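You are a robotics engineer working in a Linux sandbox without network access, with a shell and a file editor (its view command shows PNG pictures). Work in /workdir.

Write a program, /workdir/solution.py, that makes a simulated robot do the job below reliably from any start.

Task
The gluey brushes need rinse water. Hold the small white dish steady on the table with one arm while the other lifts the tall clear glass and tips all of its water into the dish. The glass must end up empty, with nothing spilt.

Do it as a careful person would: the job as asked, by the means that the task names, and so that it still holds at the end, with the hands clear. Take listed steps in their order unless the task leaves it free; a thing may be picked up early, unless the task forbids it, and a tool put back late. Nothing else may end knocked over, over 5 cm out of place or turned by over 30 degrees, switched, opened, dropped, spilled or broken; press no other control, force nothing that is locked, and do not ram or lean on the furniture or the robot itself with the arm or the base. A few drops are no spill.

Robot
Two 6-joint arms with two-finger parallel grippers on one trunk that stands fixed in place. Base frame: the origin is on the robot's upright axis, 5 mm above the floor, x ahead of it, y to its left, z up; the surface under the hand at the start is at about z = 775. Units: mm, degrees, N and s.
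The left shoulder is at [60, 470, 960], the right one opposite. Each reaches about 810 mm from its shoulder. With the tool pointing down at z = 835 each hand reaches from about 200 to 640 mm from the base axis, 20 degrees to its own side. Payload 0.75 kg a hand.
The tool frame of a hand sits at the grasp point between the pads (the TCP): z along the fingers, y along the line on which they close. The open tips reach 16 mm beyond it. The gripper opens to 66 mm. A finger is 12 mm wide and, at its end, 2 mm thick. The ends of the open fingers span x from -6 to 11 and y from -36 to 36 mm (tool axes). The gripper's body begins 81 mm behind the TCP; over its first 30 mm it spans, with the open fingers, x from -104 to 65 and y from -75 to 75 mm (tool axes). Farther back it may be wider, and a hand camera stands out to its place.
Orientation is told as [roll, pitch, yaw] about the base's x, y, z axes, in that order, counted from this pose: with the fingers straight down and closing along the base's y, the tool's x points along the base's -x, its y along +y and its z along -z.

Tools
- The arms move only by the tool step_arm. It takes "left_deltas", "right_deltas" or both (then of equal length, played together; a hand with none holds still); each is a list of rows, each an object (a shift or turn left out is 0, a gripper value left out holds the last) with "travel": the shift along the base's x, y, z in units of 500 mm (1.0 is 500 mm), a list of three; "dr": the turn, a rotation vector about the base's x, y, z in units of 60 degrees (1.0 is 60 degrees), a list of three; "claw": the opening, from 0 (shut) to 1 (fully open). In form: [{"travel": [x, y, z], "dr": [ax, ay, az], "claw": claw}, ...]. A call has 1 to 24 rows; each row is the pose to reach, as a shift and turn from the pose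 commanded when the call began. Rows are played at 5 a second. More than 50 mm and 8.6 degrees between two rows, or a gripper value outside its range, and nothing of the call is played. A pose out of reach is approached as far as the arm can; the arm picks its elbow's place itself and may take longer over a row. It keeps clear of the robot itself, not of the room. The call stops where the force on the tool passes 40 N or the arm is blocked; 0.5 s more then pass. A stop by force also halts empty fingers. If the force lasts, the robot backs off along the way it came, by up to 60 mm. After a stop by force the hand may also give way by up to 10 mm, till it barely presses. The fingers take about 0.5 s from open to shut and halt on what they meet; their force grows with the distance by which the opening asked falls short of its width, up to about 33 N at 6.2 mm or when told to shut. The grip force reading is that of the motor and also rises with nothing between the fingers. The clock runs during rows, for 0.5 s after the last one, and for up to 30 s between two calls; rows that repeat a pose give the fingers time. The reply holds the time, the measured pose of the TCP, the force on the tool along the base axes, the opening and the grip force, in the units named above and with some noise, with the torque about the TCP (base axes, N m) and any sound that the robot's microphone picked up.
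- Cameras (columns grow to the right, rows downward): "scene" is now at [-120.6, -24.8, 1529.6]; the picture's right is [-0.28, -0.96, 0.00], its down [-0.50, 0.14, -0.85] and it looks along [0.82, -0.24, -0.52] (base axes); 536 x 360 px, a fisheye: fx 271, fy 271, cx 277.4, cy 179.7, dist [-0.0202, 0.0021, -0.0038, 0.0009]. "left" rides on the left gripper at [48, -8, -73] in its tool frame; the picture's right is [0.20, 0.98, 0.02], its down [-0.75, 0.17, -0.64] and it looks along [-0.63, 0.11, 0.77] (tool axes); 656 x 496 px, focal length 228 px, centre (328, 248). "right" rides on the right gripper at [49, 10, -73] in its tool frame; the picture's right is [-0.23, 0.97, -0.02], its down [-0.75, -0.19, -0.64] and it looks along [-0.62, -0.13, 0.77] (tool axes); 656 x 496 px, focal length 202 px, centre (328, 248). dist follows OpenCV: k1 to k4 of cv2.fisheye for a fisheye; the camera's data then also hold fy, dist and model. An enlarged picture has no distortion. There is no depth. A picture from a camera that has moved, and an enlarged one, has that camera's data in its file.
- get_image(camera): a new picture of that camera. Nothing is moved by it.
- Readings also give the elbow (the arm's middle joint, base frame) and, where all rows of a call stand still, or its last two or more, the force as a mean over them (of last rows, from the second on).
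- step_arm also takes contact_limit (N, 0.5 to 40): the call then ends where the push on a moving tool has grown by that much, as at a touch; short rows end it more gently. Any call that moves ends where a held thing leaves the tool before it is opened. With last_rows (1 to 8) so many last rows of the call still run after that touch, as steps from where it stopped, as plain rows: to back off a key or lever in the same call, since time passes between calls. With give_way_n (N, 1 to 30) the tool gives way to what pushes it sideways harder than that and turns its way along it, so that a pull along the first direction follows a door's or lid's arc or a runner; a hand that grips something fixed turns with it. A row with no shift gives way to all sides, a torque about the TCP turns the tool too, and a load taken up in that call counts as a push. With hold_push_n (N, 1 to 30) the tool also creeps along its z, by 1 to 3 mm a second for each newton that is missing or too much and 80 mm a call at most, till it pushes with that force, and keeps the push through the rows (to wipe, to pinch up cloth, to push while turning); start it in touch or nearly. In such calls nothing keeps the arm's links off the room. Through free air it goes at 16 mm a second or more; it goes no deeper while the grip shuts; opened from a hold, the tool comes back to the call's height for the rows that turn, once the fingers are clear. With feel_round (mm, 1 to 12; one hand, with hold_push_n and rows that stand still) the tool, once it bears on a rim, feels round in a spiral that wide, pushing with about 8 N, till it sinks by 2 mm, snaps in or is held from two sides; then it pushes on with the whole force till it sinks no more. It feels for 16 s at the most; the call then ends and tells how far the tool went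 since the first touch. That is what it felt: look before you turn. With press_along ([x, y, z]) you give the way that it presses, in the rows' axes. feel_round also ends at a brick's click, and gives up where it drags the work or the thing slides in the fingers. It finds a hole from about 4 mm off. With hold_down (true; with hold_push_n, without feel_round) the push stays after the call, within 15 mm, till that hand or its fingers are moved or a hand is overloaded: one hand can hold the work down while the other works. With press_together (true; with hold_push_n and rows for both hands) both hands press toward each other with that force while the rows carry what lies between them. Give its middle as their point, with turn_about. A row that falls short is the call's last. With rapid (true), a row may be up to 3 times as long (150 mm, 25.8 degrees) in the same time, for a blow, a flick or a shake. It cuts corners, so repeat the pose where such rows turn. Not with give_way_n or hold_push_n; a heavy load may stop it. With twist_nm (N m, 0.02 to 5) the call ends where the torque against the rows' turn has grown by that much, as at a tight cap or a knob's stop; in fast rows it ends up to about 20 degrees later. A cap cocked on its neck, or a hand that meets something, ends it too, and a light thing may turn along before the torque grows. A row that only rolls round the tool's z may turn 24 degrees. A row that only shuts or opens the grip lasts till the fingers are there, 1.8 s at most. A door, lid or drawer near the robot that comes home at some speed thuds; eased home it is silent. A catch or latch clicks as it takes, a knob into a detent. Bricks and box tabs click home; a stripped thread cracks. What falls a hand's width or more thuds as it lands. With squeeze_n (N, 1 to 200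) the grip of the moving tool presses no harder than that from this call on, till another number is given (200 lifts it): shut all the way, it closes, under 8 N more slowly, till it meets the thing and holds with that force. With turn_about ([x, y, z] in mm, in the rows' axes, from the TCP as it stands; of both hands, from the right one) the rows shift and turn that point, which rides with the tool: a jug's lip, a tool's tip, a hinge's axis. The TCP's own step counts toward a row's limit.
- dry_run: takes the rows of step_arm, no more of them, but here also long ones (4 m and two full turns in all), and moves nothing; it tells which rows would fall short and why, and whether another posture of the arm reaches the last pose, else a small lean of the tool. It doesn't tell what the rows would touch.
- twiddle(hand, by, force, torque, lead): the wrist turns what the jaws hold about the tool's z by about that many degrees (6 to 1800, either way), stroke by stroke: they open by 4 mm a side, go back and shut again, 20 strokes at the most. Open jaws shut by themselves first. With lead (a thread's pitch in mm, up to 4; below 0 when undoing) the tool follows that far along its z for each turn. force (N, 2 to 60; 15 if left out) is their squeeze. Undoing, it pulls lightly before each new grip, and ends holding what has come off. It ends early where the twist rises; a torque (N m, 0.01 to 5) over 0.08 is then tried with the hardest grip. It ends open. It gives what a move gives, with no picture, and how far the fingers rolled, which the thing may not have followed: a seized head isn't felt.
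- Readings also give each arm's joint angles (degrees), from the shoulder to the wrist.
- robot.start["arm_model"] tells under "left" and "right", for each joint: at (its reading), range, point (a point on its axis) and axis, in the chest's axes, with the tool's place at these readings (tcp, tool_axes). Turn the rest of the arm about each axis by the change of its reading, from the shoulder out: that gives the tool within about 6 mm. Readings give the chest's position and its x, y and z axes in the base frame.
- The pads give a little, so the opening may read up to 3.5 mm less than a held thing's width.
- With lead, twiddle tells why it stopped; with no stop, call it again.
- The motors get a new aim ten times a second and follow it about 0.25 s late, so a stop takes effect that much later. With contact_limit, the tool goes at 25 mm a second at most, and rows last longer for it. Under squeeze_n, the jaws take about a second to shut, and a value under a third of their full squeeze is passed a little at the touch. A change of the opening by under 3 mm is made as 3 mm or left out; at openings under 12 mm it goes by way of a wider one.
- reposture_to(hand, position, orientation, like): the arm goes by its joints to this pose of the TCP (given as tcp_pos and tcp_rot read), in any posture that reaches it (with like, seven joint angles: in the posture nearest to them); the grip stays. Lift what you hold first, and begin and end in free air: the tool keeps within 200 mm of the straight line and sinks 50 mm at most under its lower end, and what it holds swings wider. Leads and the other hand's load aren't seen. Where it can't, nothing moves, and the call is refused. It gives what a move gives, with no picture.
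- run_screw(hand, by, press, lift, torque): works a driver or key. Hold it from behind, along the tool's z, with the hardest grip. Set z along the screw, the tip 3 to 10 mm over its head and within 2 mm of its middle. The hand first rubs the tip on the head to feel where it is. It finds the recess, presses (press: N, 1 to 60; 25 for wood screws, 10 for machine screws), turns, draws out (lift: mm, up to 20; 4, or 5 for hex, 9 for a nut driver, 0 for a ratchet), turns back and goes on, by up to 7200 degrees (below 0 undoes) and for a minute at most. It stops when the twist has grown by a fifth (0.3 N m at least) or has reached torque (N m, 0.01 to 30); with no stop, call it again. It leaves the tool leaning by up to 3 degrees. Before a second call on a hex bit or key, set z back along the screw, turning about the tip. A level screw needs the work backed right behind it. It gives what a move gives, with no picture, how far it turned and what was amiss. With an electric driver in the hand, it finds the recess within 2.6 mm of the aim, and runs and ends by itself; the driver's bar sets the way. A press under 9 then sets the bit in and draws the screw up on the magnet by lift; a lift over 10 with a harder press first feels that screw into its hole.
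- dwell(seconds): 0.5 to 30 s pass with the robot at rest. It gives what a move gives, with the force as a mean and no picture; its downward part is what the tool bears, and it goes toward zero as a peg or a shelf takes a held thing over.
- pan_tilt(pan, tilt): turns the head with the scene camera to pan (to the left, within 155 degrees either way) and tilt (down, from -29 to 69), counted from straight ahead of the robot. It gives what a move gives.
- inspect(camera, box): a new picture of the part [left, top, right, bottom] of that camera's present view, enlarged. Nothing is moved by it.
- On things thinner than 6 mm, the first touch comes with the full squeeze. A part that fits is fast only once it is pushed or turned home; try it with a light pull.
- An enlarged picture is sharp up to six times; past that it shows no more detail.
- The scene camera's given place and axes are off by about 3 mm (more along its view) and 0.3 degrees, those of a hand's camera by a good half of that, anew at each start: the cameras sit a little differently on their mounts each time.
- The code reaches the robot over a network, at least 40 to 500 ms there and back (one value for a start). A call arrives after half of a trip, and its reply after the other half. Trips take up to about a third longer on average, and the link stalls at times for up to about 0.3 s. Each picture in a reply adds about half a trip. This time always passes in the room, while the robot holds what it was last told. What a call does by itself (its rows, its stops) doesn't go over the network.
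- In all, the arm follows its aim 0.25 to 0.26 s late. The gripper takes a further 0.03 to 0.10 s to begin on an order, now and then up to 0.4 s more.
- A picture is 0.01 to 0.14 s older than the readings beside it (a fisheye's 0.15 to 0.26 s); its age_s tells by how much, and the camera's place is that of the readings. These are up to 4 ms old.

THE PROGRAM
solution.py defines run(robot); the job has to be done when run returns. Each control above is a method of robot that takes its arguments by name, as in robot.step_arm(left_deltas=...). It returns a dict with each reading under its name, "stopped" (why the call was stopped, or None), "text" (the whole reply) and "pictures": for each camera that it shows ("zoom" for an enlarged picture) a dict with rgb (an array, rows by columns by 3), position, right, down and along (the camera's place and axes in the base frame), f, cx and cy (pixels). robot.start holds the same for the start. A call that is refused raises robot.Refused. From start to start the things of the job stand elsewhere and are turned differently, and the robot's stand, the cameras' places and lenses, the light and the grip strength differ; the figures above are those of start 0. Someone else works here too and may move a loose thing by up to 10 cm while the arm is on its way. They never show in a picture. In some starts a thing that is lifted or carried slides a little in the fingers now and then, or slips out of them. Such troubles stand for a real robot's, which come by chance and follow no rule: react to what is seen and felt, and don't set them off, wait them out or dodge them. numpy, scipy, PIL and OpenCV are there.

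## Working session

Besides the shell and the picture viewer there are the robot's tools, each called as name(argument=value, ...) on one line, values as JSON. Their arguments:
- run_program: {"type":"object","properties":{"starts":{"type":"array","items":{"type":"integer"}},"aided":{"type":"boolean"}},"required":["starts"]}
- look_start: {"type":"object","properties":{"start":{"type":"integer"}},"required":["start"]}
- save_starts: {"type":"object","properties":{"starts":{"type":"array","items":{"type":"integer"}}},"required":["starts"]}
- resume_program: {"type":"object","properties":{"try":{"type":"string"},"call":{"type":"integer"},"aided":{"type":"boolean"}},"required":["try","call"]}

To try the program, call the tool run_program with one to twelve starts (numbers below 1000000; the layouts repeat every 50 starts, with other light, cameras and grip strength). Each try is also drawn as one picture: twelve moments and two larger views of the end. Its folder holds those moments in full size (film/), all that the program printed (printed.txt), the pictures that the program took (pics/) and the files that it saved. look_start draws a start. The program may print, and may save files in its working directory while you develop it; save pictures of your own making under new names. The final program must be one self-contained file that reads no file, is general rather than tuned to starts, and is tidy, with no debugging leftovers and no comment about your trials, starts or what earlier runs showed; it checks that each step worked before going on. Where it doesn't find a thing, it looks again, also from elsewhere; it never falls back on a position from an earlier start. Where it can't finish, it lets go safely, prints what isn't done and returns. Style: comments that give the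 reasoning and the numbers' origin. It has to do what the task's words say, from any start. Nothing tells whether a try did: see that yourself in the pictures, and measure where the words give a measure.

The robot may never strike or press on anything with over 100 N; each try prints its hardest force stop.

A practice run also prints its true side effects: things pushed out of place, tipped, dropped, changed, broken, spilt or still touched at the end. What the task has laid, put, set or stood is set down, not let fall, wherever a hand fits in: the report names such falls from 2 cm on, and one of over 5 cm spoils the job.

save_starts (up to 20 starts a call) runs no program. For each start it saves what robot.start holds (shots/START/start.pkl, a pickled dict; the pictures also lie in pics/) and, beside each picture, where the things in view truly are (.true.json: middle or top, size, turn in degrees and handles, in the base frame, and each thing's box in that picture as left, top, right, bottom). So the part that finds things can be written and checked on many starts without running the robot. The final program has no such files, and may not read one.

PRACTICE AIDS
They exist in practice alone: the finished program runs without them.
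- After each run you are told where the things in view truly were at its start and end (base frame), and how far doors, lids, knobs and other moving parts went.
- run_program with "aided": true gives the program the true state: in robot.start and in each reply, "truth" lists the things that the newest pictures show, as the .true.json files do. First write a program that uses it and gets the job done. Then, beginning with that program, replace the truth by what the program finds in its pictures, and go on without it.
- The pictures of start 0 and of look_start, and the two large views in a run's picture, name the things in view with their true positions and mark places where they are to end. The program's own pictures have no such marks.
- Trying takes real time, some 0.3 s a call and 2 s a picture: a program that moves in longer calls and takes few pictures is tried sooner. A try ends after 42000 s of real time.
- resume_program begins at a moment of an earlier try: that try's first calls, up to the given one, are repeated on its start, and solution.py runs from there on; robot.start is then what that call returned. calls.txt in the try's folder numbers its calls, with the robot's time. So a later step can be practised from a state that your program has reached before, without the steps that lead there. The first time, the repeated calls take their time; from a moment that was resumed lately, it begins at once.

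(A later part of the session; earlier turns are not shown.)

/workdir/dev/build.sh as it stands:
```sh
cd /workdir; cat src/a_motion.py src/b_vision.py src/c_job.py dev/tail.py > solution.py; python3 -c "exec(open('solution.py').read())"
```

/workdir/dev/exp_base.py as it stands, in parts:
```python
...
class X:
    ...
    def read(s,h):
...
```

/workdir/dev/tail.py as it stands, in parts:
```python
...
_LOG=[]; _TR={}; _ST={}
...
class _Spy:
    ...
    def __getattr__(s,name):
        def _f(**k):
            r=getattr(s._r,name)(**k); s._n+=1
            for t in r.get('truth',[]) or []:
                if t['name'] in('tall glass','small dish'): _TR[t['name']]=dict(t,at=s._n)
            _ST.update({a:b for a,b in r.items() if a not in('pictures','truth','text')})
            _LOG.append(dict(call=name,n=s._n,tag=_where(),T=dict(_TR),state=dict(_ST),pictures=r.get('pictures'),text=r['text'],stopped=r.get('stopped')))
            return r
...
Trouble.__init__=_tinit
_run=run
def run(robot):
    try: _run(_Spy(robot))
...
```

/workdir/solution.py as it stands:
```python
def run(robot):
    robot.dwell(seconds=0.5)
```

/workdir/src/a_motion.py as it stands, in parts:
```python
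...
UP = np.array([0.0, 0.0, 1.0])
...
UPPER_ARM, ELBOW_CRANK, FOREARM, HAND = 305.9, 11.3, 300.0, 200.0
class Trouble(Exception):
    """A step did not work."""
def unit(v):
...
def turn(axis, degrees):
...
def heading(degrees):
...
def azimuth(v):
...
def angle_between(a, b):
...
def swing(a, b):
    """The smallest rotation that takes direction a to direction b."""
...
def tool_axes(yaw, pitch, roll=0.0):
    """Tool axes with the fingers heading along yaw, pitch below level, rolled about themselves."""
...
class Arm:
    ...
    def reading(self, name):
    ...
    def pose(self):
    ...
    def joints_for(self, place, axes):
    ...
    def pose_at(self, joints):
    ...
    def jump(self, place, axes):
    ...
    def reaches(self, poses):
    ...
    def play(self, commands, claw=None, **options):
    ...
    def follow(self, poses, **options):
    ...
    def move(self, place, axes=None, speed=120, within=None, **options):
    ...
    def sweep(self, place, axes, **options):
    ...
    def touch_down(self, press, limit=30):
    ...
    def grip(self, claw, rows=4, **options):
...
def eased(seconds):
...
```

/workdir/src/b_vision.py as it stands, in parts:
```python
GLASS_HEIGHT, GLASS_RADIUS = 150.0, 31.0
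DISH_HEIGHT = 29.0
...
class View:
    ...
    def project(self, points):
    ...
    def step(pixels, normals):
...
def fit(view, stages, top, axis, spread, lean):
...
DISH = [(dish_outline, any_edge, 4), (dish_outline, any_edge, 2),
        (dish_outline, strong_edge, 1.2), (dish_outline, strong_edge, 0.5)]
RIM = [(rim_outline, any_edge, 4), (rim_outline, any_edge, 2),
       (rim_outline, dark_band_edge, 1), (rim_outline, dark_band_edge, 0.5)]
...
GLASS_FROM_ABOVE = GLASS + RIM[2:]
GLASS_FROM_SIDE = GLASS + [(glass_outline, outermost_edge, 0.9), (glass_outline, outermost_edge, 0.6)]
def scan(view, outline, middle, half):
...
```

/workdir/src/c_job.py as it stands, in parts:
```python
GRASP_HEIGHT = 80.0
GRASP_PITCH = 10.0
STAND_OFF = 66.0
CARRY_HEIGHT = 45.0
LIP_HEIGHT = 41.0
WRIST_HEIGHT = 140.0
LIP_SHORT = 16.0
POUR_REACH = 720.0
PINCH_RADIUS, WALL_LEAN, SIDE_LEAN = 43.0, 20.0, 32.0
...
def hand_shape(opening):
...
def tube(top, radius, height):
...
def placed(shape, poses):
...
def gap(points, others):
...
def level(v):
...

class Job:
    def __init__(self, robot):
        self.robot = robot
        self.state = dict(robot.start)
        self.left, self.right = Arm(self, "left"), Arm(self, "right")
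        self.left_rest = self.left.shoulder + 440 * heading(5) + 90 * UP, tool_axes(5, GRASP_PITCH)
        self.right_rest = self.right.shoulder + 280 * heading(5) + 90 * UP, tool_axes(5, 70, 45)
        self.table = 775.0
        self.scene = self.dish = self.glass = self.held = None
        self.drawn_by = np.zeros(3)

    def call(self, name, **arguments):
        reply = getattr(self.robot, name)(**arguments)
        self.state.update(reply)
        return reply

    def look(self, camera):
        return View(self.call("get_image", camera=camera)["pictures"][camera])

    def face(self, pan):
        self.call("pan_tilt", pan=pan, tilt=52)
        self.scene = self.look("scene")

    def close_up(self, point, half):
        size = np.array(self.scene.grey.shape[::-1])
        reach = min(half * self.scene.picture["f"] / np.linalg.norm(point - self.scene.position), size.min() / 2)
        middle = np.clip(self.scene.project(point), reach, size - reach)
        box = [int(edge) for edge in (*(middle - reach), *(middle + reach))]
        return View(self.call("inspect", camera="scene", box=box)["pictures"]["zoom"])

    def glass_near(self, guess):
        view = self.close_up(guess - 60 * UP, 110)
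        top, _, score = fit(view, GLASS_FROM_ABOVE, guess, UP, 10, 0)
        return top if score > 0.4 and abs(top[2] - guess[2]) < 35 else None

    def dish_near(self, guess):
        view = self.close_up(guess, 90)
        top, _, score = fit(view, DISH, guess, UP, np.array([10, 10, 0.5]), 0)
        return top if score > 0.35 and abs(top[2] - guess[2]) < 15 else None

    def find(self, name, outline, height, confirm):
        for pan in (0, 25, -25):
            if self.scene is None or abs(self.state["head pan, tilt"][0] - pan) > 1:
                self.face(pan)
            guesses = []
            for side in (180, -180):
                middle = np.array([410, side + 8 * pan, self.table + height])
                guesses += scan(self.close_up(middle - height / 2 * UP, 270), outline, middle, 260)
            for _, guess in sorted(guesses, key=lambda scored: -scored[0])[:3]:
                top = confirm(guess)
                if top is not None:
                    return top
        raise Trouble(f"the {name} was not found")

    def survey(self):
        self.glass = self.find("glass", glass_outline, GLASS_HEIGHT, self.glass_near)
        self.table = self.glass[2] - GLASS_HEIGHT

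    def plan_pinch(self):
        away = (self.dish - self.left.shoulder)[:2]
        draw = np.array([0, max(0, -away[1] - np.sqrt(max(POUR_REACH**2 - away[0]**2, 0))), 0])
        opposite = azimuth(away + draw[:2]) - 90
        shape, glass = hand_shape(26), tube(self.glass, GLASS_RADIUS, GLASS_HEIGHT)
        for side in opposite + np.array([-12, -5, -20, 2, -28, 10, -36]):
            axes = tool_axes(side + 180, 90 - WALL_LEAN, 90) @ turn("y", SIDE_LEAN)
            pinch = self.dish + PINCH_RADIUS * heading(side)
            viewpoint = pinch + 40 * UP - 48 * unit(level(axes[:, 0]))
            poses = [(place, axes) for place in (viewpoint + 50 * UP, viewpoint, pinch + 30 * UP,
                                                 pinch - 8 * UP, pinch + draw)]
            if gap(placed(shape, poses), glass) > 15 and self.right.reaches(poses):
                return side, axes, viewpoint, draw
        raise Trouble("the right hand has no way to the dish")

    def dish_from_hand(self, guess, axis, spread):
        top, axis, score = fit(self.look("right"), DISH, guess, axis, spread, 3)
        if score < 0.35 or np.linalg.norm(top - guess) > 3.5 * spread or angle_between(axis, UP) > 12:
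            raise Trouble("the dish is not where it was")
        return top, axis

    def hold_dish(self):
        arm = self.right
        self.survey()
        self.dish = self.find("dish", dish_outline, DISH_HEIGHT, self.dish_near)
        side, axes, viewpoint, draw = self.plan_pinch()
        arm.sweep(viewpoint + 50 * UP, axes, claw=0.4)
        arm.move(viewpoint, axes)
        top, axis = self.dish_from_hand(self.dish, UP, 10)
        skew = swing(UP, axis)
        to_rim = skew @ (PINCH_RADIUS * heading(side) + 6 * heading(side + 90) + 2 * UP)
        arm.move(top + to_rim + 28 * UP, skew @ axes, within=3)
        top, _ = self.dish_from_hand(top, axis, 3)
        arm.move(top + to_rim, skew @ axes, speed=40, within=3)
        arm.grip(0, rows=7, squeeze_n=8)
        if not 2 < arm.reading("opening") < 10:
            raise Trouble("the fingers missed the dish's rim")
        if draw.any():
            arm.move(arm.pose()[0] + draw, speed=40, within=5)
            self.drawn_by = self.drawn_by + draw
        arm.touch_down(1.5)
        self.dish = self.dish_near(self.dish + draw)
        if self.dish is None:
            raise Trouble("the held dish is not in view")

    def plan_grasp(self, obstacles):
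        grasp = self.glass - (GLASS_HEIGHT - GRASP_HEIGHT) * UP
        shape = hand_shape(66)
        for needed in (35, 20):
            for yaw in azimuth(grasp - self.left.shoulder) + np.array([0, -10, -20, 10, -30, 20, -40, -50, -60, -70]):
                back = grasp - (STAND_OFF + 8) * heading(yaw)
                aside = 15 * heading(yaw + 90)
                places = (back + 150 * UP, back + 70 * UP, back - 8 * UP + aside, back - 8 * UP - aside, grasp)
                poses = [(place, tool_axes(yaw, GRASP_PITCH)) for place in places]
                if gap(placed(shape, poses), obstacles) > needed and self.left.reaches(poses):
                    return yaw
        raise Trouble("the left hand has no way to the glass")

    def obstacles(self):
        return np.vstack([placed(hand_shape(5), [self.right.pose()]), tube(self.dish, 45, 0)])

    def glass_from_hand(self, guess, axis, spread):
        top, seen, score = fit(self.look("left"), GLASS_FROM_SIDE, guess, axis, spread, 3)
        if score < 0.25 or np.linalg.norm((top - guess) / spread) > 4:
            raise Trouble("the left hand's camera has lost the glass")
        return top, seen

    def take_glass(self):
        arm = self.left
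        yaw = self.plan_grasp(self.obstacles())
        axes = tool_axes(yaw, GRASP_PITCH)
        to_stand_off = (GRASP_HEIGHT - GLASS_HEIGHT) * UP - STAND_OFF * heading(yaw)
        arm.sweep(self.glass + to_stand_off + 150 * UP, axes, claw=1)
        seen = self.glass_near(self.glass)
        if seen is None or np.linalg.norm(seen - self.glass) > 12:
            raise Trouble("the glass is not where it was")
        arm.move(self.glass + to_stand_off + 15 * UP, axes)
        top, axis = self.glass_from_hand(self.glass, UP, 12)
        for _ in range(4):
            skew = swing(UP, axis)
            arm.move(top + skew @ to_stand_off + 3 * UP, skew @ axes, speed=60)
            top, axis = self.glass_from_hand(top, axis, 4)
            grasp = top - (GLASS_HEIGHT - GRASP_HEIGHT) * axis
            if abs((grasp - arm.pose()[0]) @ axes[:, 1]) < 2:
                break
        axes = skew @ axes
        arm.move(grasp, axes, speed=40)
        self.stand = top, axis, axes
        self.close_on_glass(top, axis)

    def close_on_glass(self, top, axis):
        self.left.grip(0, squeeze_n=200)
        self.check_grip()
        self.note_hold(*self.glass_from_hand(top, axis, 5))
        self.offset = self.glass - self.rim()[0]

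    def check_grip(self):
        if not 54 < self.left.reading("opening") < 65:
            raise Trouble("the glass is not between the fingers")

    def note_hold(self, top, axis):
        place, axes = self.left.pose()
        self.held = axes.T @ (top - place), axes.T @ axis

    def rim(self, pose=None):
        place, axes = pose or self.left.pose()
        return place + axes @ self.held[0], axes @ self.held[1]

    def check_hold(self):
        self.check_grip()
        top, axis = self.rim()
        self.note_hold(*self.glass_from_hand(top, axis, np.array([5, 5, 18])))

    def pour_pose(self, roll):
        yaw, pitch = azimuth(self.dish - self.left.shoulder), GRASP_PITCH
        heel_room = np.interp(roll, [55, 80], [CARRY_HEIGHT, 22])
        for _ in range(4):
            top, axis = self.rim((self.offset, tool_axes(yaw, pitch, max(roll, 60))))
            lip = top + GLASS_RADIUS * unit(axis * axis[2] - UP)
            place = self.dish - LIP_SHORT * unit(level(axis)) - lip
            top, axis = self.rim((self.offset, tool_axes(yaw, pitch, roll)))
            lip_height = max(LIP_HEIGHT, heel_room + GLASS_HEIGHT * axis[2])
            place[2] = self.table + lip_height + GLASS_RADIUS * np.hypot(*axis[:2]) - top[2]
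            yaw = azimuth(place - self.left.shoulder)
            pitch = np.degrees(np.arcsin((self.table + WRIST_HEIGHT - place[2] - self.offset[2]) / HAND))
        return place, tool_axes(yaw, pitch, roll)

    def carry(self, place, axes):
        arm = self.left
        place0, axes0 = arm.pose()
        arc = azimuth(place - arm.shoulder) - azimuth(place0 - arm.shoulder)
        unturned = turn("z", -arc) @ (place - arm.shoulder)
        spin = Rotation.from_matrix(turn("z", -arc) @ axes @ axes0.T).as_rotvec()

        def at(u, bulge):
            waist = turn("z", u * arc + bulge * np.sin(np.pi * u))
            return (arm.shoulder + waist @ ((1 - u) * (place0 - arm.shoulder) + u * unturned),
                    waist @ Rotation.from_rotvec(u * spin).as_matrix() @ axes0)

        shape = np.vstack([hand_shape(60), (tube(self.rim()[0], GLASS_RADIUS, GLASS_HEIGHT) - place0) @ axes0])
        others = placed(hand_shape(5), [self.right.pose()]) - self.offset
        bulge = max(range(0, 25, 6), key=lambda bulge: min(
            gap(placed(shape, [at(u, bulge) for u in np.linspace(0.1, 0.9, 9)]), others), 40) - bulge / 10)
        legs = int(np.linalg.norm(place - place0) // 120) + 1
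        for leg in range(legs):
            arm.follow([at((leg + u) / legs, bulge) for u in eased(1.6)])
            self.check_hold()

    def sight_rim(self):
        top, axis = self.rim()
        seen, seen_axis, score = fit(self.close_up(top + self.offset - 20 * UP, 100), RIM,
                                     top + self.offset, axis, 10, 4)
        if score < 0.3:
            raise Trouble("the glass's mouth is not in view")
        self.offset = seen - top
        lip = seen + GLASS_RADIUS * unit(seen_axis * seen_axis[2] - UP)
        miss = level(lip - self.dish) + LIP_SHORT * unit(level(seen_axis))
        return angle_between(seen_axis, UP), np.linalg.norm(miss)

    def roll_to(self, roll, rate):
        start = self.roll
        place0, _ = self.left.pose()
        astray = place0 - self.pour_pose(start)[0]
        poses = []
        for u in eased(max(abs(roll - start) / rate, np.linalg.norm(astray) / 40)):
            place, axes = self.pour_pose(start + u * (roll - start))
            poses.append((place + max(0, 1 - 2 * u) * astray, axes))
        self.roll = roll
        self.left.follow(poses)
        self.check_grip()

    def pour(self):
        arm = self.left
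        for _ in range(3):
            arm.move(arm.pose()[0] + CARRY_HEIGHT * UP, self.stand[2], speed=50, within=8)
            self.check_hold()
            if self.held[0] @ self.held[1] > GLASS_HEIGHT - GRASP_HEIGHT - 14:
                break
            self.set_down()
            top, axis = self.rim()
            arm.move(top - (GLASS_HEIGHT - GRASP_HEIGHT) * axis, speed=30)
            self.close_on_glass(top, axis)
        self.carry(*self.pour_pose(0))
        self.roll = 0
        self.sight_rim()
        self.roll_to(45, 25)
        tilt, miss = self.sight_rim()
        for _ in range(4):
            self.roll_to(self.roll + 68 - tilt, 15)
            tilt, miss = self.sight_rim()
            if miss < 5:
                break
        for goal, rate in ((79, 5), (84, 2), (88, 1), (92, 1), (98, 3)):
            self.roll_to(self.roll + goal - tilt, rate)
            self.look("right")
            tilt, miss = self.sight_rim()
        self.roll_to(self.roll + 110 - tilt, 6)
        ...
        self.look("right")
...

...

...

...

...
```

```bash
cd /workdir && cat > dev/e3.py <<'E'
globals().update(G)
j.roll=min(np.arange(40,100,.1),key=lambda r:np.linalg.norm(j.pour_pose(r)[1]-j.left.pose()[1]))
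def snap():
    j.look('left')
tilt,miss=j.sight_rim()
j.roll_to(j.roll+73-tilt,5); tilt,miss=j.sight_rim(); r0=j.roll
snap()
t=np.arange(.2,T[-1]+.01,.2)
rolls=r0-tilt+np.interp(t,[0]+T,[tilt]+A)
j.left.follow([j.pour_pose(r) for r in rolls]); j.roll=rolls[-1]
snap(); j.call('dwell',seconds=3); snap()
j.roll_to(j.roll+25,10); snap(); j.call('dwell',seconds=3); snap(); j.call('dwell',seconds=15); snap()
p,a=j.left.pose_at(j.left.command)
j.left.play([j.left.joints_for(p+z*UP,a) for z in (20,0,0,20,0,0,20,0,0)]); snap()
j.roll_to(r0,20); snap(); j.look('right')
j.roll_to(0,30); j.call('dwell',seconds=10); snap()
E
python3 dev/res.py 010_start0 46 dev/e3.py 'G=dict(LIP_HEIGHT=37,LIP_SHORT=14);T=[0.6,1.2,3.2,4.2];A=[80,89,95,105]'
```

```text
(no output)
```

resume_program(try="010_start0", call=46, aided=true)

```text
start 0: the program ran to its end; ended at 132 s after 23 calls; force stops 0; side effects: flake dish is still touched; jar of brushes is still touched; picture: runs/019_start0/film.png
truly, at the start (base frame, mm): tall glass middle [410.0, 122.0, 850.0], turned -63.0 degrees; small dish middle [373.0, -145.0, 790.0], turned 79.0 degrees; soft mop brush middle [528.0, -324.0, 783.0], turned -170.0 degrees; heart stamp middle [595.0, -290.0, 799.0], turned -149.0 degrees; jar lid middle [660.0, -193.0, 798.0], turned -65.0 degrees
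truly, at the end (base frame, mm): tall glass middle [459.0, -112.0, 886.0], turned -80.0 degrees; small dish middle [377.0, -144.0, 790.0], turned 77.0 degrees; jar lid middle [660.0, -193.0, 798.0], turned -65.0 degrees; empty jar middle [660.0, -193.0, 788.0], turned -65.0 degrees; heart stamp middle [595.0, -290.0, 799.0], turned -149.0 degrees; soft mop brush middle [528.0, -324.0, 783.0], turned -170.0 degrees; dial middle [710.0, -1.0, 823.0], turned to 0.0 degrees (shut 0.0, open 355.0); kitchen timer middle [710.0, -1.0, 792.0], turned -61.0 degrees; jar lid middle [742.0, -88.0, 802.0], turned -57.0 degrees; jar lid middle [742.0, -140.0, 802.0], turned -32.0 degrees; green flake jar middle [742.0, -88.0, 792.0], turned -57.0 degrees; red flake jar middle [742.0, -140.0, 792.0], turned -32.0 degrees; star stamp middle [709.0, -266.0, 799.0], turned -40.0 degrees; kitchen scale middle [614.0, 141.0, 784.0], turned -84.0 degrees; ring stamp middle [645.0, -355.0, 799.0], turned -20.0 degrees; wooden jar tray middle [769.0, -140.0, 784.0], turned -90.0 degrees
truly, parts that move: dial turns from 0 (shut) to 355 (open) degrees: 0 at the start, 0 to 0 on the way, 0 at the end
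```

```bash
cd /workdir && python3 dev/seq.py '019*' ,snap 4 0.7 '3:'
```

```text
(no output)
```

View /workdir/dev/m1.png

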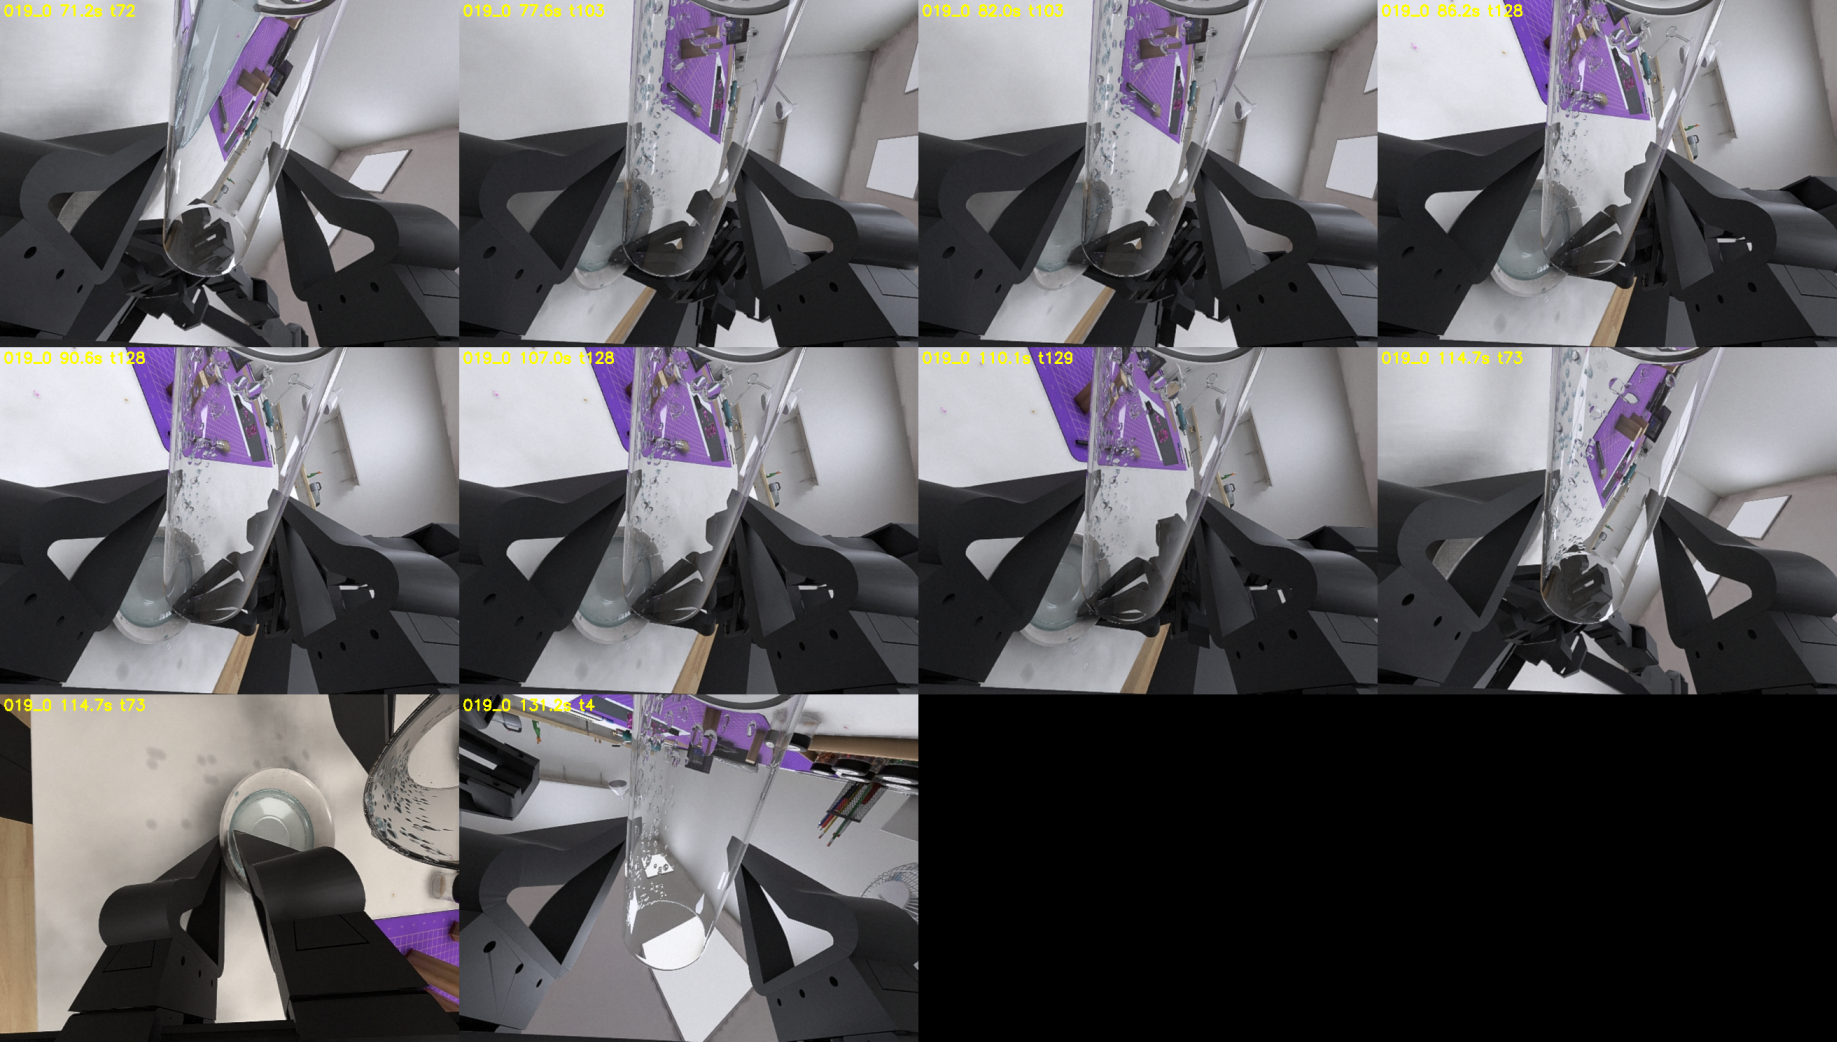

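```bash
cd /workdir && python3 - <<'E'
s=open('src/c_job.py').read()
head=s[:s.index('class Job:')]
head=head.replace('CARRY_HEIGHT = 45.0','CARRY_HEIGHT = 36.0').replace('LIP_HEIGHT = 41.0','LIP_HEIGHT = 38.0\nHEEL_HEIGHT = 25.0').replace('LIP_SHORT = 16.0','LIP_SHORT = 14.0\nREADY_TILT = 71.0\nPOUR_SECONDS, POUR_TILTS = [0, 1.4, 3.4, 5.4], [READY_TILT, 87.5, 94.5, 112]\nTRIES = 6')
body='''class Job:
    def __init__(self, robot):
        self.robot = robot
        self.state = dict(robot.start)
        self.left, self.right = Arm(self, "left"), Arm(self, "right")
        self.left_rest = self.left.shoulder + 440 * heading(5) + 90 * UP, tool_axes(5, GRASP_PITCH)
        self.right_rest = self.right.shoulder + 280 * heading(5) + 90 * UP, tool_axes(5, 70, 45)
        self.table = 775.0
        self.scene = self.dish = self.glass = self.held = self.home = None
        self.offset, self.skew = np.zeros(3), np.eye(3)
        self.drawn_by = np.zeros(3)
        self.steady = self.poured = False

    def call(self, name, **arguments):
        try:
            reply = getattr(self.robot, name)(**arguments)
        except self.robot.Refused as refusal:
            raise Trouble(f"{name} was refused: {refusal}") from refusal
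        self.state.update(reply)
        return reply

    def look(self, camera):
        return View(self.call("get_image", camera=camera)["pictures"][camera])

    def face(self, pan):
        self.call("pan_tilt", pan=pan, tilt=52)
        self.scene = self.look("scene")

    def close_up(self, point, half):
        size = np.array(self.scene.grey.shape[::-1])
        reach = min(half * self.scene.picture["f"] / np.linalg.norm(point - self.scene.position), size.min() / 2)
        middle = np.clip(self.scene.project(point), reach, size - reach)
        box = [int(edge) for edge in (*(middle - reach), *(middle + reach))]
        return View(self.call("inspect", camera="scene", box=box)["pictures"]["zoom"])

    def glass_near(self, guess):
        view = self.close_up(guess - 60 * UP, 110)
        top, _, score = fit(view, GLASS_FROM_ABOVE, guess, UP, 10, 0)
        return top if score > 0.4 and abs(top[2] - guess[2]) < 35 else None

    def dish_near(self, guess):
        view = self.close_up(guess, 90)
        top, _, score = fit(view, DISH, guess, UP, 10, 0)
        if score < 0.4 or abs(top[2] - guess[2]) > 35:
            return None
        return top + (guess[2] - top[2]) * (top - view.position) / (top - view.position)[2]

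    def find(self, name, outline, height, confirm):
        for pan in (0, 25, -25):
            if self.scene is None or abs(self.state["head pan, tilt"][0] - pan) > 1:
                self.face(pan)
            guesses = []
            for side in (180, -180):
                middle = np.array([410, side + 8 * pan, self.table + height])
                guesses += scan(self.close_up(middle - height / 2 * UP, 270), outline, middle, 260)
            for _, guess in sorted(guesses, key=lambda scored: -scored[0])[:3]:
                top = confirm(guess)
                if top is not None:
                    return top
        raise Trouble(f"the {name} was not found")

    def find_glass(self):
        self.glass = self.find("upright glass", glass_outline, GLASS_HEIGHT, self.glass_near)
        self.table = self.glass[2] - GLASS_HEIGHT

    def find_dish(self):
        self.dish = self.find("dish", dish_outline, DISH_HEIGHT, self.dish_near)

    def plan_pinch(self):
        away = (self.dish - self.left.shoulder)[:2]
        draw = np.array([0, max(0, -away[1] - np.sqrt(max(POUR_REACH**2 - away[0]**2, 0))), 0])
        opposite = azimuth(away + draw[:2]) - 90
        shape, glass = hand_shape(26), tube(self.glass, GLASS_RADIUS, GLASS_HEIGHT)
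        for side in opposite + np.array([-12, -5, -20, 2, -28, 10, -36]):
            axes = tool_axes(side + 180, 90 - WALL_LEAN, 90) @ turn("y", SIDE_LEAN)
            pinch = self.dish + PINCH_RADIUS * heading(side)
            viewpoint = pinch + 40 * UP - 48 * unit(level(axes[:, 0]))
            poses = [(place, axes) for place in (viewpoint + 50 * UP, viewpoint, pinch + 30 * UP,
                                                 pinch - 8 * UP, pinch + draw)]
            if gap(placed(shape, poses), glass) > 15 and self.right.reaches(poses):
                return side, axes, viewpoint, draw
        raise Trouble("the right hand has no way to the dish")

    def dish_from_hand(self, guess, axis, spread):
        top, axis, score = fit(self.look("right"), DISH, guess, axis, spread, 3)
        if score < 0.35 or np.linalg.norm(top - guess) > 3.5 * spread or angle_between(axis, UP) > 12:
            raise Trouble("the dish is not where it was")
        return top, axis

    def pinching(self):
        return 2 < self.right.reading("opening") < 11

    def hold_dish(self):
        arm = self.right
        self.find_glass()
        self.find_dish()
        side, axes, viewpoint, draw = self.plan_pinch()
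        arm.sweep(viewpoint + 50 * UP, axes, claw=0.4)
        arm.move(viewpoint, axes)
        top, axis = self.dish_from_hand(self.dish, UP, 10)
        skew = swing(UP, axis)
        to_rim = skew @ (PINCH_RADIUS * heading(side) + 6 * heading(side + 90) + 2 * UP)
        arm.move(top + to_rim + 28 * UP, skew @ axes, within=3)
        top, _ = self.dish_from_hand(top, axis, 3)
        arm.move(top + to_rim, skew @ axes, speed=40, within=3)
        arm.grip(0, rows=7, squeeze_n=8)
        if not self.pinching():
            raise Trouble("the fingers missed the dish's rim")
        if draw.any():
            arm.move(arm.pose()[0] + draw, speed=40, within=5)
            self.drawn_by = self.drawn_by + draw
            self.dish = self.dish + draw
        arm.touch_down(1.5)
        self.check_dish()

    def check_dish(self):
        seen = self.dish_near(level(self.dish) + (self.table + DISH_HEIGHT) * UP)
        self.steady = seen is not None and self.pinching()
        if not self.steady:
            raise Trouble("the dish is not in the right hand")
        self.dish = seen

    def free_right(self):
        arm = self.right
        self.steady = False
        if arm.pose()[0][2] < self.table + 100:
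            arm.grip(0.4)
            arm.move(level(arm.pose()[0]) + (self.table + 100) * UP, speed=60, within=15)
        if np.linalg.norm(arm.pose()[0] - self.right_rest[0]) > 40:
            arm.sweep(*self.right_rest)

    def obstacles(self, dish_height):
        dish = tube(self.dish + (dish_height - DISH_HEIGHT) * UP, 45, dish_height)
        return np.vstack([placed(hand_shape(5), [self.right.pose()]), dish])

    def plan_grasp(self):
        grasp = self.glass - (GLASS_HEIGHT - GRASP_HEIGHT) * UP
        shape, obstacles = hand_shape(66), self.obstacles(DISH_HEIGHT)
        for needed in (35, 20):
            for yaw in azimuth(grasp - self.left.shoulder) + np.array([0, -10, -20, 10, -30, 20, -40, -50, -60, -70]):
                back = grasp - (STAND_OFF + 8) * heading(yaw)
                aside = 15 * heading(yaw + 90)
                places = (back + 150 * UP, back + 70 * UP, back - 8 * UP + aside, back - 8 * UP - aside, grasp)
                poses = [(place, tool_axes(yaw, GRASP_PITCH)) for place in places]
                if gap(placed(shape, poses), obstacles) > needed and self.left.reaches(poses):
                    return yaw
        raise Trouble("the left hand has no way to the glass")

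    def glass_from_hand(self, guess, axis, spread):
        top, seen, score = fit(self.look("left"), GLASS_FROM_SIDE, guess, axis, spread, 3)
        if score < 0.25 or np.linalg.norm((top - guess) / spread) > 4:
            raise Trouble("the left hand's camera has lost the glass")
        return top, seen

    def take_glass(self):
        arm = self.left
        self.find_glass()
        yaw = self.plan_grasp()
        axes = tool_axes(yaw, GRASP_PITCH)
        to_stand_off = (GRASP_HEIGHT - GLASS_HEIGHT) * UP - STAND_OFF * heading(yaw)
        arm.sweep(self.glass + to_stand_off + 150 * UP, axes, claw=1)
        for height in (85, 15):
            seen = self.glass_near(self.glass)
            if seen is None or np.linalg.norm(seen - self.glass) > 12:
                raise Trouble("the glass is not where it was")
            arm.move(self.glass + to_stand_off + height * UP, axes)
        top, axis = self.glass_from_hand(self.glass, UP, 12)
        for _ in range(4):
            skew = swing(UP, axis)
            arm.move(top + skew @ to_stand_off + 3 * UP, skew @ axes, speed=60)
            top, axis = self.glass_from_hand(top, axis, 4)
            grasp = top - (GLASS_HEIGHT - GRASP_HEIGHT) * axis
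            if abs((grasp - arm.pose()[0]) @ axes[:, 1]) < 2:
                break
        axes = skew @ axes
        arm.move(grasp, axes, speed=40)
        arm.grip(0, squeeze_n=200)
        self.check_hold(top, axis)
        top, axis = self.rim()
        self.offset, self.skew = self.glass - top, swing(axis, UP)
        self.home = self.home or (top, axis, axes)
        arm.move(arm.pose()[0] + CARRY_HEIGHT * UP, axes, speed=50, within=8)
        self.check_hold(*self.rim())

    def gripping(self):
        return 52 < self.left.reading("opening") < 65

    def check_hold(self, top, axis):
        if not self.gripping():
            raise Trouble("the glass is not between the fingers")
        top, axis = self.glass_from_hand(top, axis, np.array([5, 5, 18]))
        place, axes = self.left.pose()
        self.held = axes.T @ (top - place), axes.T @ axis
        if (top - place) @ axis < 52:
            raise Trouble("the glass has slid in the fingers")

    def rim(self, pose=None):
        place, axes = pose or self.left.pose()
        return place + axes @ self.held[0], axes @ self.held[1]

    def pour_pose(self, roll):
        yaw, pitch = azimuth(self.dish - self.left.shoulder), GRASP_PITCH
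        heel = np.interp(roll, [50, 70], [CARRY_HEIGHT, HEEL_HEIGHT])
        for _ in range(4):
            top, axis = self.rim((self.offset, tool_axes(yaw, pitch, max(roll, 60))))
            place = -self.lip_miss(top, self.skew @ axis)
            top, axis = self.rim((self.offset, tool_axes(yaw, pitch, roll)))
            axis = self.skew @ axis
            lip_height = max(LIP_HEIGHT, heel + GLASS_HEIGHT * axis[2])
            place[2] = self.table + lip_height + GLASS_RADIUS * np.hypot(*axis[:2]) - top[2]
            yaw = azimuth(place - self.left.shoulder)
            pitch = np.degrees(np.arcsin((self.table + WRIST_HEIGHT - place[2] - self.offset[2]) / HAND))
        return place, tool_axes(yaw, pitch, roll)

    def lip_miss(self, top, axis):
        lip = top + GLASS_RADIUS * unit(axis * axis[2] - UP)
        return level(lip - self.dish) + LIP_SHORT * unit(level(axis))

    def carry(self, place, axes):
        arm = self.left
        place0, axes0 = arm.pose()
        arc = azimuth(place - arm.shoulder) - azimuth(place0 - arm.shoulder)
        unturned = turn("z", -arc) @ (place - arm.shoulder)
        spin = Rotation.from_matrix(turn("z", -arc) @ axes @ axes0.T).as_rotvec()

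        def at(u, bulge):
            waist = turn("z", u * arc + bulge * np.sin(np.pi * u))
            return (arm.shoulder + waist @ ((1 - u) * (place0 - arm.shoulder) + u * unturned),
                    waist @ Rotation.from_rotvec(u * spin).as_matrix() @ axes0)

        shape = np.vstack([hand_shape(60), (tube(self.rim()[0], GLASS_RADIUS, GLASS_HEIGHT) - place0) @ axes0])
        others = self.obstacles(50) - self.offset
        bulge = max(range(0, 25, 4), key=lambda bulge: min(
            gap(placed(shape, [at(u, bulge) for u in np.linspace(0.1, 0.9, 9)]), others), 20) - bulge / 2)
        legs = int(np.linalg.norm(place - place0) // 120) + 1
        for leg in range(legs):
            arm.follow([at((leg + u) / legs, bulge) for u in eased(1.6)])
            self.check_hold(*self.rim())

    def sight_rim(self):
        top, axis = self.rim()
        seen, seen_axis, score = fit(self.close_up(top + self.offset - 20 * UP, 100), RIM,
                                     top + self.offset, self.skew @ axis, 10, 4)
        if score < 0.4 or np.linalg.norm(seen - top - self.offset) > 35:
            raise Trouble("the glass's mouth is not where it should be")
        self.offset, self.skew = seen - top, swing(self.skew @ axis, seen_axis) @ self.skew
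        return angle_between(seen_axis, UP), np.linalg.norm(self.lip_miss(seen, seen_axis))

    def roll(self):
        axes = self.left.pose()[1]
        return azimuth([-axes[2, 0], axes[2, 1]])

    def roll_by(self, degrees, rate):
        start = self.roll()
        astray = self.left.pose()[0] - self.pour_pose(start)[0]
        poses = []
        for u in eased(max(abs(degrees) / rate, np.linalg.norm(astray) / 40)):
            place, axes = self.pour_pose(start + u * degrees)
            poses.append((place + max(0, 1 - 2 * u) * astray, axes))
        self.left.follow(poses)

    def aim(self):
        self.sight_rim()
        self.roll_by(45, 25)
        tilt, _ = self.sight_rim()
        self.check_dish()
        for allowed in (3, 4, 5, 6, 8):
            self.roll_by(READY_TILT - tilt, 15)
            tilt, _ = self.sight_rim()
            miss = self.left.pose()[0] - self.pour_pose(self.roll())[0]
            if np.linalg.norm(miss) < allowed and abs(tilt - READY_TILT) < 3:
                return tilt
        raise Trouble("the glass's lip could not be brought over the dish")

    def pour(self):
        if not (self.steady and self.pinching()):
            self.free_right()
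            self.hold_dish()
        self.take_glass()
        self.carry(*self.pour_pose(0))
        tilt = self.aim()
        tilts = np.interp(np.arange(0.2, POUR_SECONDS[-1] + 0.1, 0.2), POUR_SECONDS, POUR_TILTS)
        self.left.follow([self.pour_pose(roll) for roll in self.roll() - tilt + tilts])
        self.call("dwell", seconds=3)
        if not self.gripping() or angle_between(self.skew @ self.rim()[1], UP) < 100:
            raise Trouble("the glass was not tipped past level")
        self.poured = True

    def standing_pose(self, stand, height):
        top, axis, axes = stand
        axes = swing(axes @ self.held[1], axis) @ axes
        return top - axes @ self.held[0] + height * UP, axes

    def set_down(self, stand):
        self.left.move(*self.standing_pose(stand, 10), speed=40)
        self.left.touch_down(3, limit=50)
        self.held = None

    def put_back(self):
        if self.held is None:
            self.take_glass()
        else:
            self.roll_by(-50, 25)
            self.roll_by(-self.roll(), 30)
            self.check_hold(*self.rim())
        self.carry(*self.standing_pose(self.home, CARRY_HEIGHT))
        self.set_down(self.home)

    def free_left(self):
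        arm = self.left
        if self.held is not None and self.gripping():
            place, axes = arm.pose()
            away = level(place + self.offset - self.dish)
            spot = level(self.dish) + unit(away) * max(np.linalg.norm(away), 100)
            stand = spot + (self.table + GLASS_HEIGHT) * UP - self.offset, self.skew.T @ UP, axes
            place, axes = self.standing_pose(stand, HEEL_HEIGHT)
            arm.move(place, speed=40)
            arm.move(place, axes, speed=80)
            self.set_down(stand)
        self.held = None
        place, axes = arm.pose()
        clear = self.table + GRASP_HEIGHT + 150
        if place[2] < clear - 100:
            arm.grip(1)
            place = place - (STAND_OFF + 4) * unit(level(axes[:, 2])) + 15 * UP
            arm.move(place, axes, speed=50)
        if place[2] < clear - 20:
            arm.move(level(place) + clear * UP, axes)
        if np.linalg.norm(arm.pose()[0] - self.left_rest[0]) > 40:
            arm.sweep(*self.left_rest)

    def persist(self, step):
        for _ in range(TRIES - 1):
            try:
                return step()
            except Trouble as trouble:
                print(f"Trying again: {trouble}.")
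                self.free_left()
        return step()

    def do(self):
        self.left.jump(*self.left_rest)
        self.right.jump(*self.right_rest)
        self.persist(self.pour)
        self.persist(self.put_back)
        self.free_left()
        if np.linalg.norm(self.drawn_by) > 25:
            self.right.move(self.right.pose()[0] - self.drawn_by, speed=20)
            self.right.touch_down(1.5)
        self.free_right()
        self.find_glass()
        self.find_dish()


def run(robot):
    job = Job(robot)
    try:
        job.do()
    except Trouble as trouble:
        print(f"Not done: {trouble}.")
        for let_go in (job.free_left, job.free_right):
            try:
                let_go()
            except Trouble as further:
                print(f"A hand is not clear: {further}.")
'''
open('src/c_job.py','w').write(head+body)
E
sh dev/build.sh; python3 - <<'E'
exec(open('/workdir/solution.py').read())
for r in (0,40,100):
    a=tool_axes(-50,15,r); print(azimuth([-a[2,0],a[2,1]]))
E
```

```text
0.0
40.0
100.0
```

```bash
cd /workdir && python3 - <<'E'
s=open('dev/tail.py').read()
if 'dbg_before' not in s:
    s=s.replace("_run=run\n","""def dbg_before(j): j.look('right')
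def dbg_after(j): j.look('right')
_aim=Job.aim
def _aim2(j):
    r=_aim(j); dbg_before(j); _LOG.append(dict(call='aim',tag='aim',table=j.table,dish=j.dish,offset=j.offset,rim=j.rim(),skew=j.skew,T=dict(_TR),state=dict(_ST))); return r
Job.aim=_aim2
_pour=Job.pour
def _pour2(j):
    _pour(j); dbg_after(j); _LOG.append(dict(call='poured',tag='poured',T=dict(_TR),state=dict(_ST)))
Job.pour=_pour2
_run=run
""")
    s=s.replace("_LOG.append(dict(call=name,n=s._n,","_LOG.append(dict(start={a:b for a,b in s.start.items() if a!='pictures'} if s._n==1 else None,call=name,n=s._n,")
    open('dev/tail.py','w').write(s)
E
sh dev/build.sh; cat > dev/summ.py <<'E'
import pickle,sys,glob,numpy as np
def v(x,p=0): return '['+' '.join(f'{a:.{p}f}' for a in x)+']'
UP=np.array([0,0,1.]); unit=lambda a:a/np.linalg.norm(a)
for d in sorted(glob.glob('/workdir/runs/'+sys.argv[1])):
    L=pickle.load(open(d+'/log.pkl','rb')); o=d.split('/')[-1]+f" {L[-1]['state']['time']:.0f}s"
    for e in L:
        if e['call']=='aim': A=e; h=unit((e['skew']@e['rim'][1])*[1,1,0])
        if e['call'] in('aim','poured') and e['T']:
            g,D=e['T']['tall glass'],e['T']['small dish']; t=np.radians(g['tilt']); a=h*np.sin(t)+UP*np.cos(t); tz=D['centre'][2]-14.5
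            top=g['centre']+75*a; lip=top+31*unit(a*a[2]-UP); r=lip-D['centre']
            o+=f" | t{g['tilt']} lip {r@h:.0f},{r@np.cross(UP,h):.0f},{lip[2]-tz:.0f}"
            if e['call']=='aim': o+=f" err top{v(e['rim'][0]+e['offset']-top)} dish{v(e['dish']-D['centre']-14.5*UP)} dt{D['tilt']}"
            else: o+=f" dt{D['tilt']} w{e['state']['left_joint angles'][5]:.0f}"
    print(o)
E
python3 - <<'E'
exec(open('/workdir/solution.py').read().split('# ---------------- dev')[0])
np.set_printoptions(precision=0,suppress=True)
class R: start={}
j=Job(R()); A=tool_axes(0,10); j.held=(A.T@(70*UP),A.T@UP)
for table in (770,790):
  for reach in (450,600,720):
    for off in ([0,0,0],[0,0,-25]):
        j.table=table; j.offset=np.array(off,float); j.dish=level(j.left.shoulder)+reach*heading(-60)+(table+29)*UP
        print(table,reach,off[2],*[j.left.joints_for(*j.pour_pose(r))[[1,2,4]] for r in (0,71,87,112)])
E
```

```text
770 450 0 [ 26. 141. -71.] [ 26. 140. -60.] [ 27. 138. -53.] [ 27. 137. -60.]
770 450 -25 [ 20. 141. -65.] [ 21. 141. -55.] [ 22. 138. -48.] [ 22. 138. -55.]
770 600 0 [ 39. 106. -49.] [ 39. 106. -38.] [ 40. 103. -31.] [ 41. 102. -38.]
770 600 -25 [ 35. 107. -45.] [ 35. 106. -35.] [ 37. 103. -28.] [ 37. 103. -35.]
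770 720 0 [ 56.  69. -28.] [ 56.  68. -18.] [ 58.  63. -10.] [ 58.  63. -17.]
770 720 -25 [ 52.  70. -26.] [ 53.  69. -15.] [55. 64. -7.] [ 55.  64. -15.]
790 450 0 [ 22. 141. -67.] [ 22. 141. -56.] [ 23. 138. -49.] [ 23. 138. -56.]
790 450 -25 [ 16. 142. -61.] [ 16. 141. -51.] [ 17. 139. -44.] [ 17. 138. -51.]
790 600 0 [ 36. 107. -46.] [ 36. 106. -36.] [ 37. 103. -28.] [ 38. 103. -36.]
790 600 -25 [ 32. 107. -43.] [ 32. 106. -32.] [ 34. 103. -25.] [ 34. 103. -32.]
790 720 0 [ 53.  70. -26.] [ 53.  69. -16.] [56. 64. -8.] [ 56.  64. -15.]
790 720 -25 [ 50.  70. -24.] [ 51.  69. -13.] [53. 64. -5.] [ 53.  64. -13.]
```

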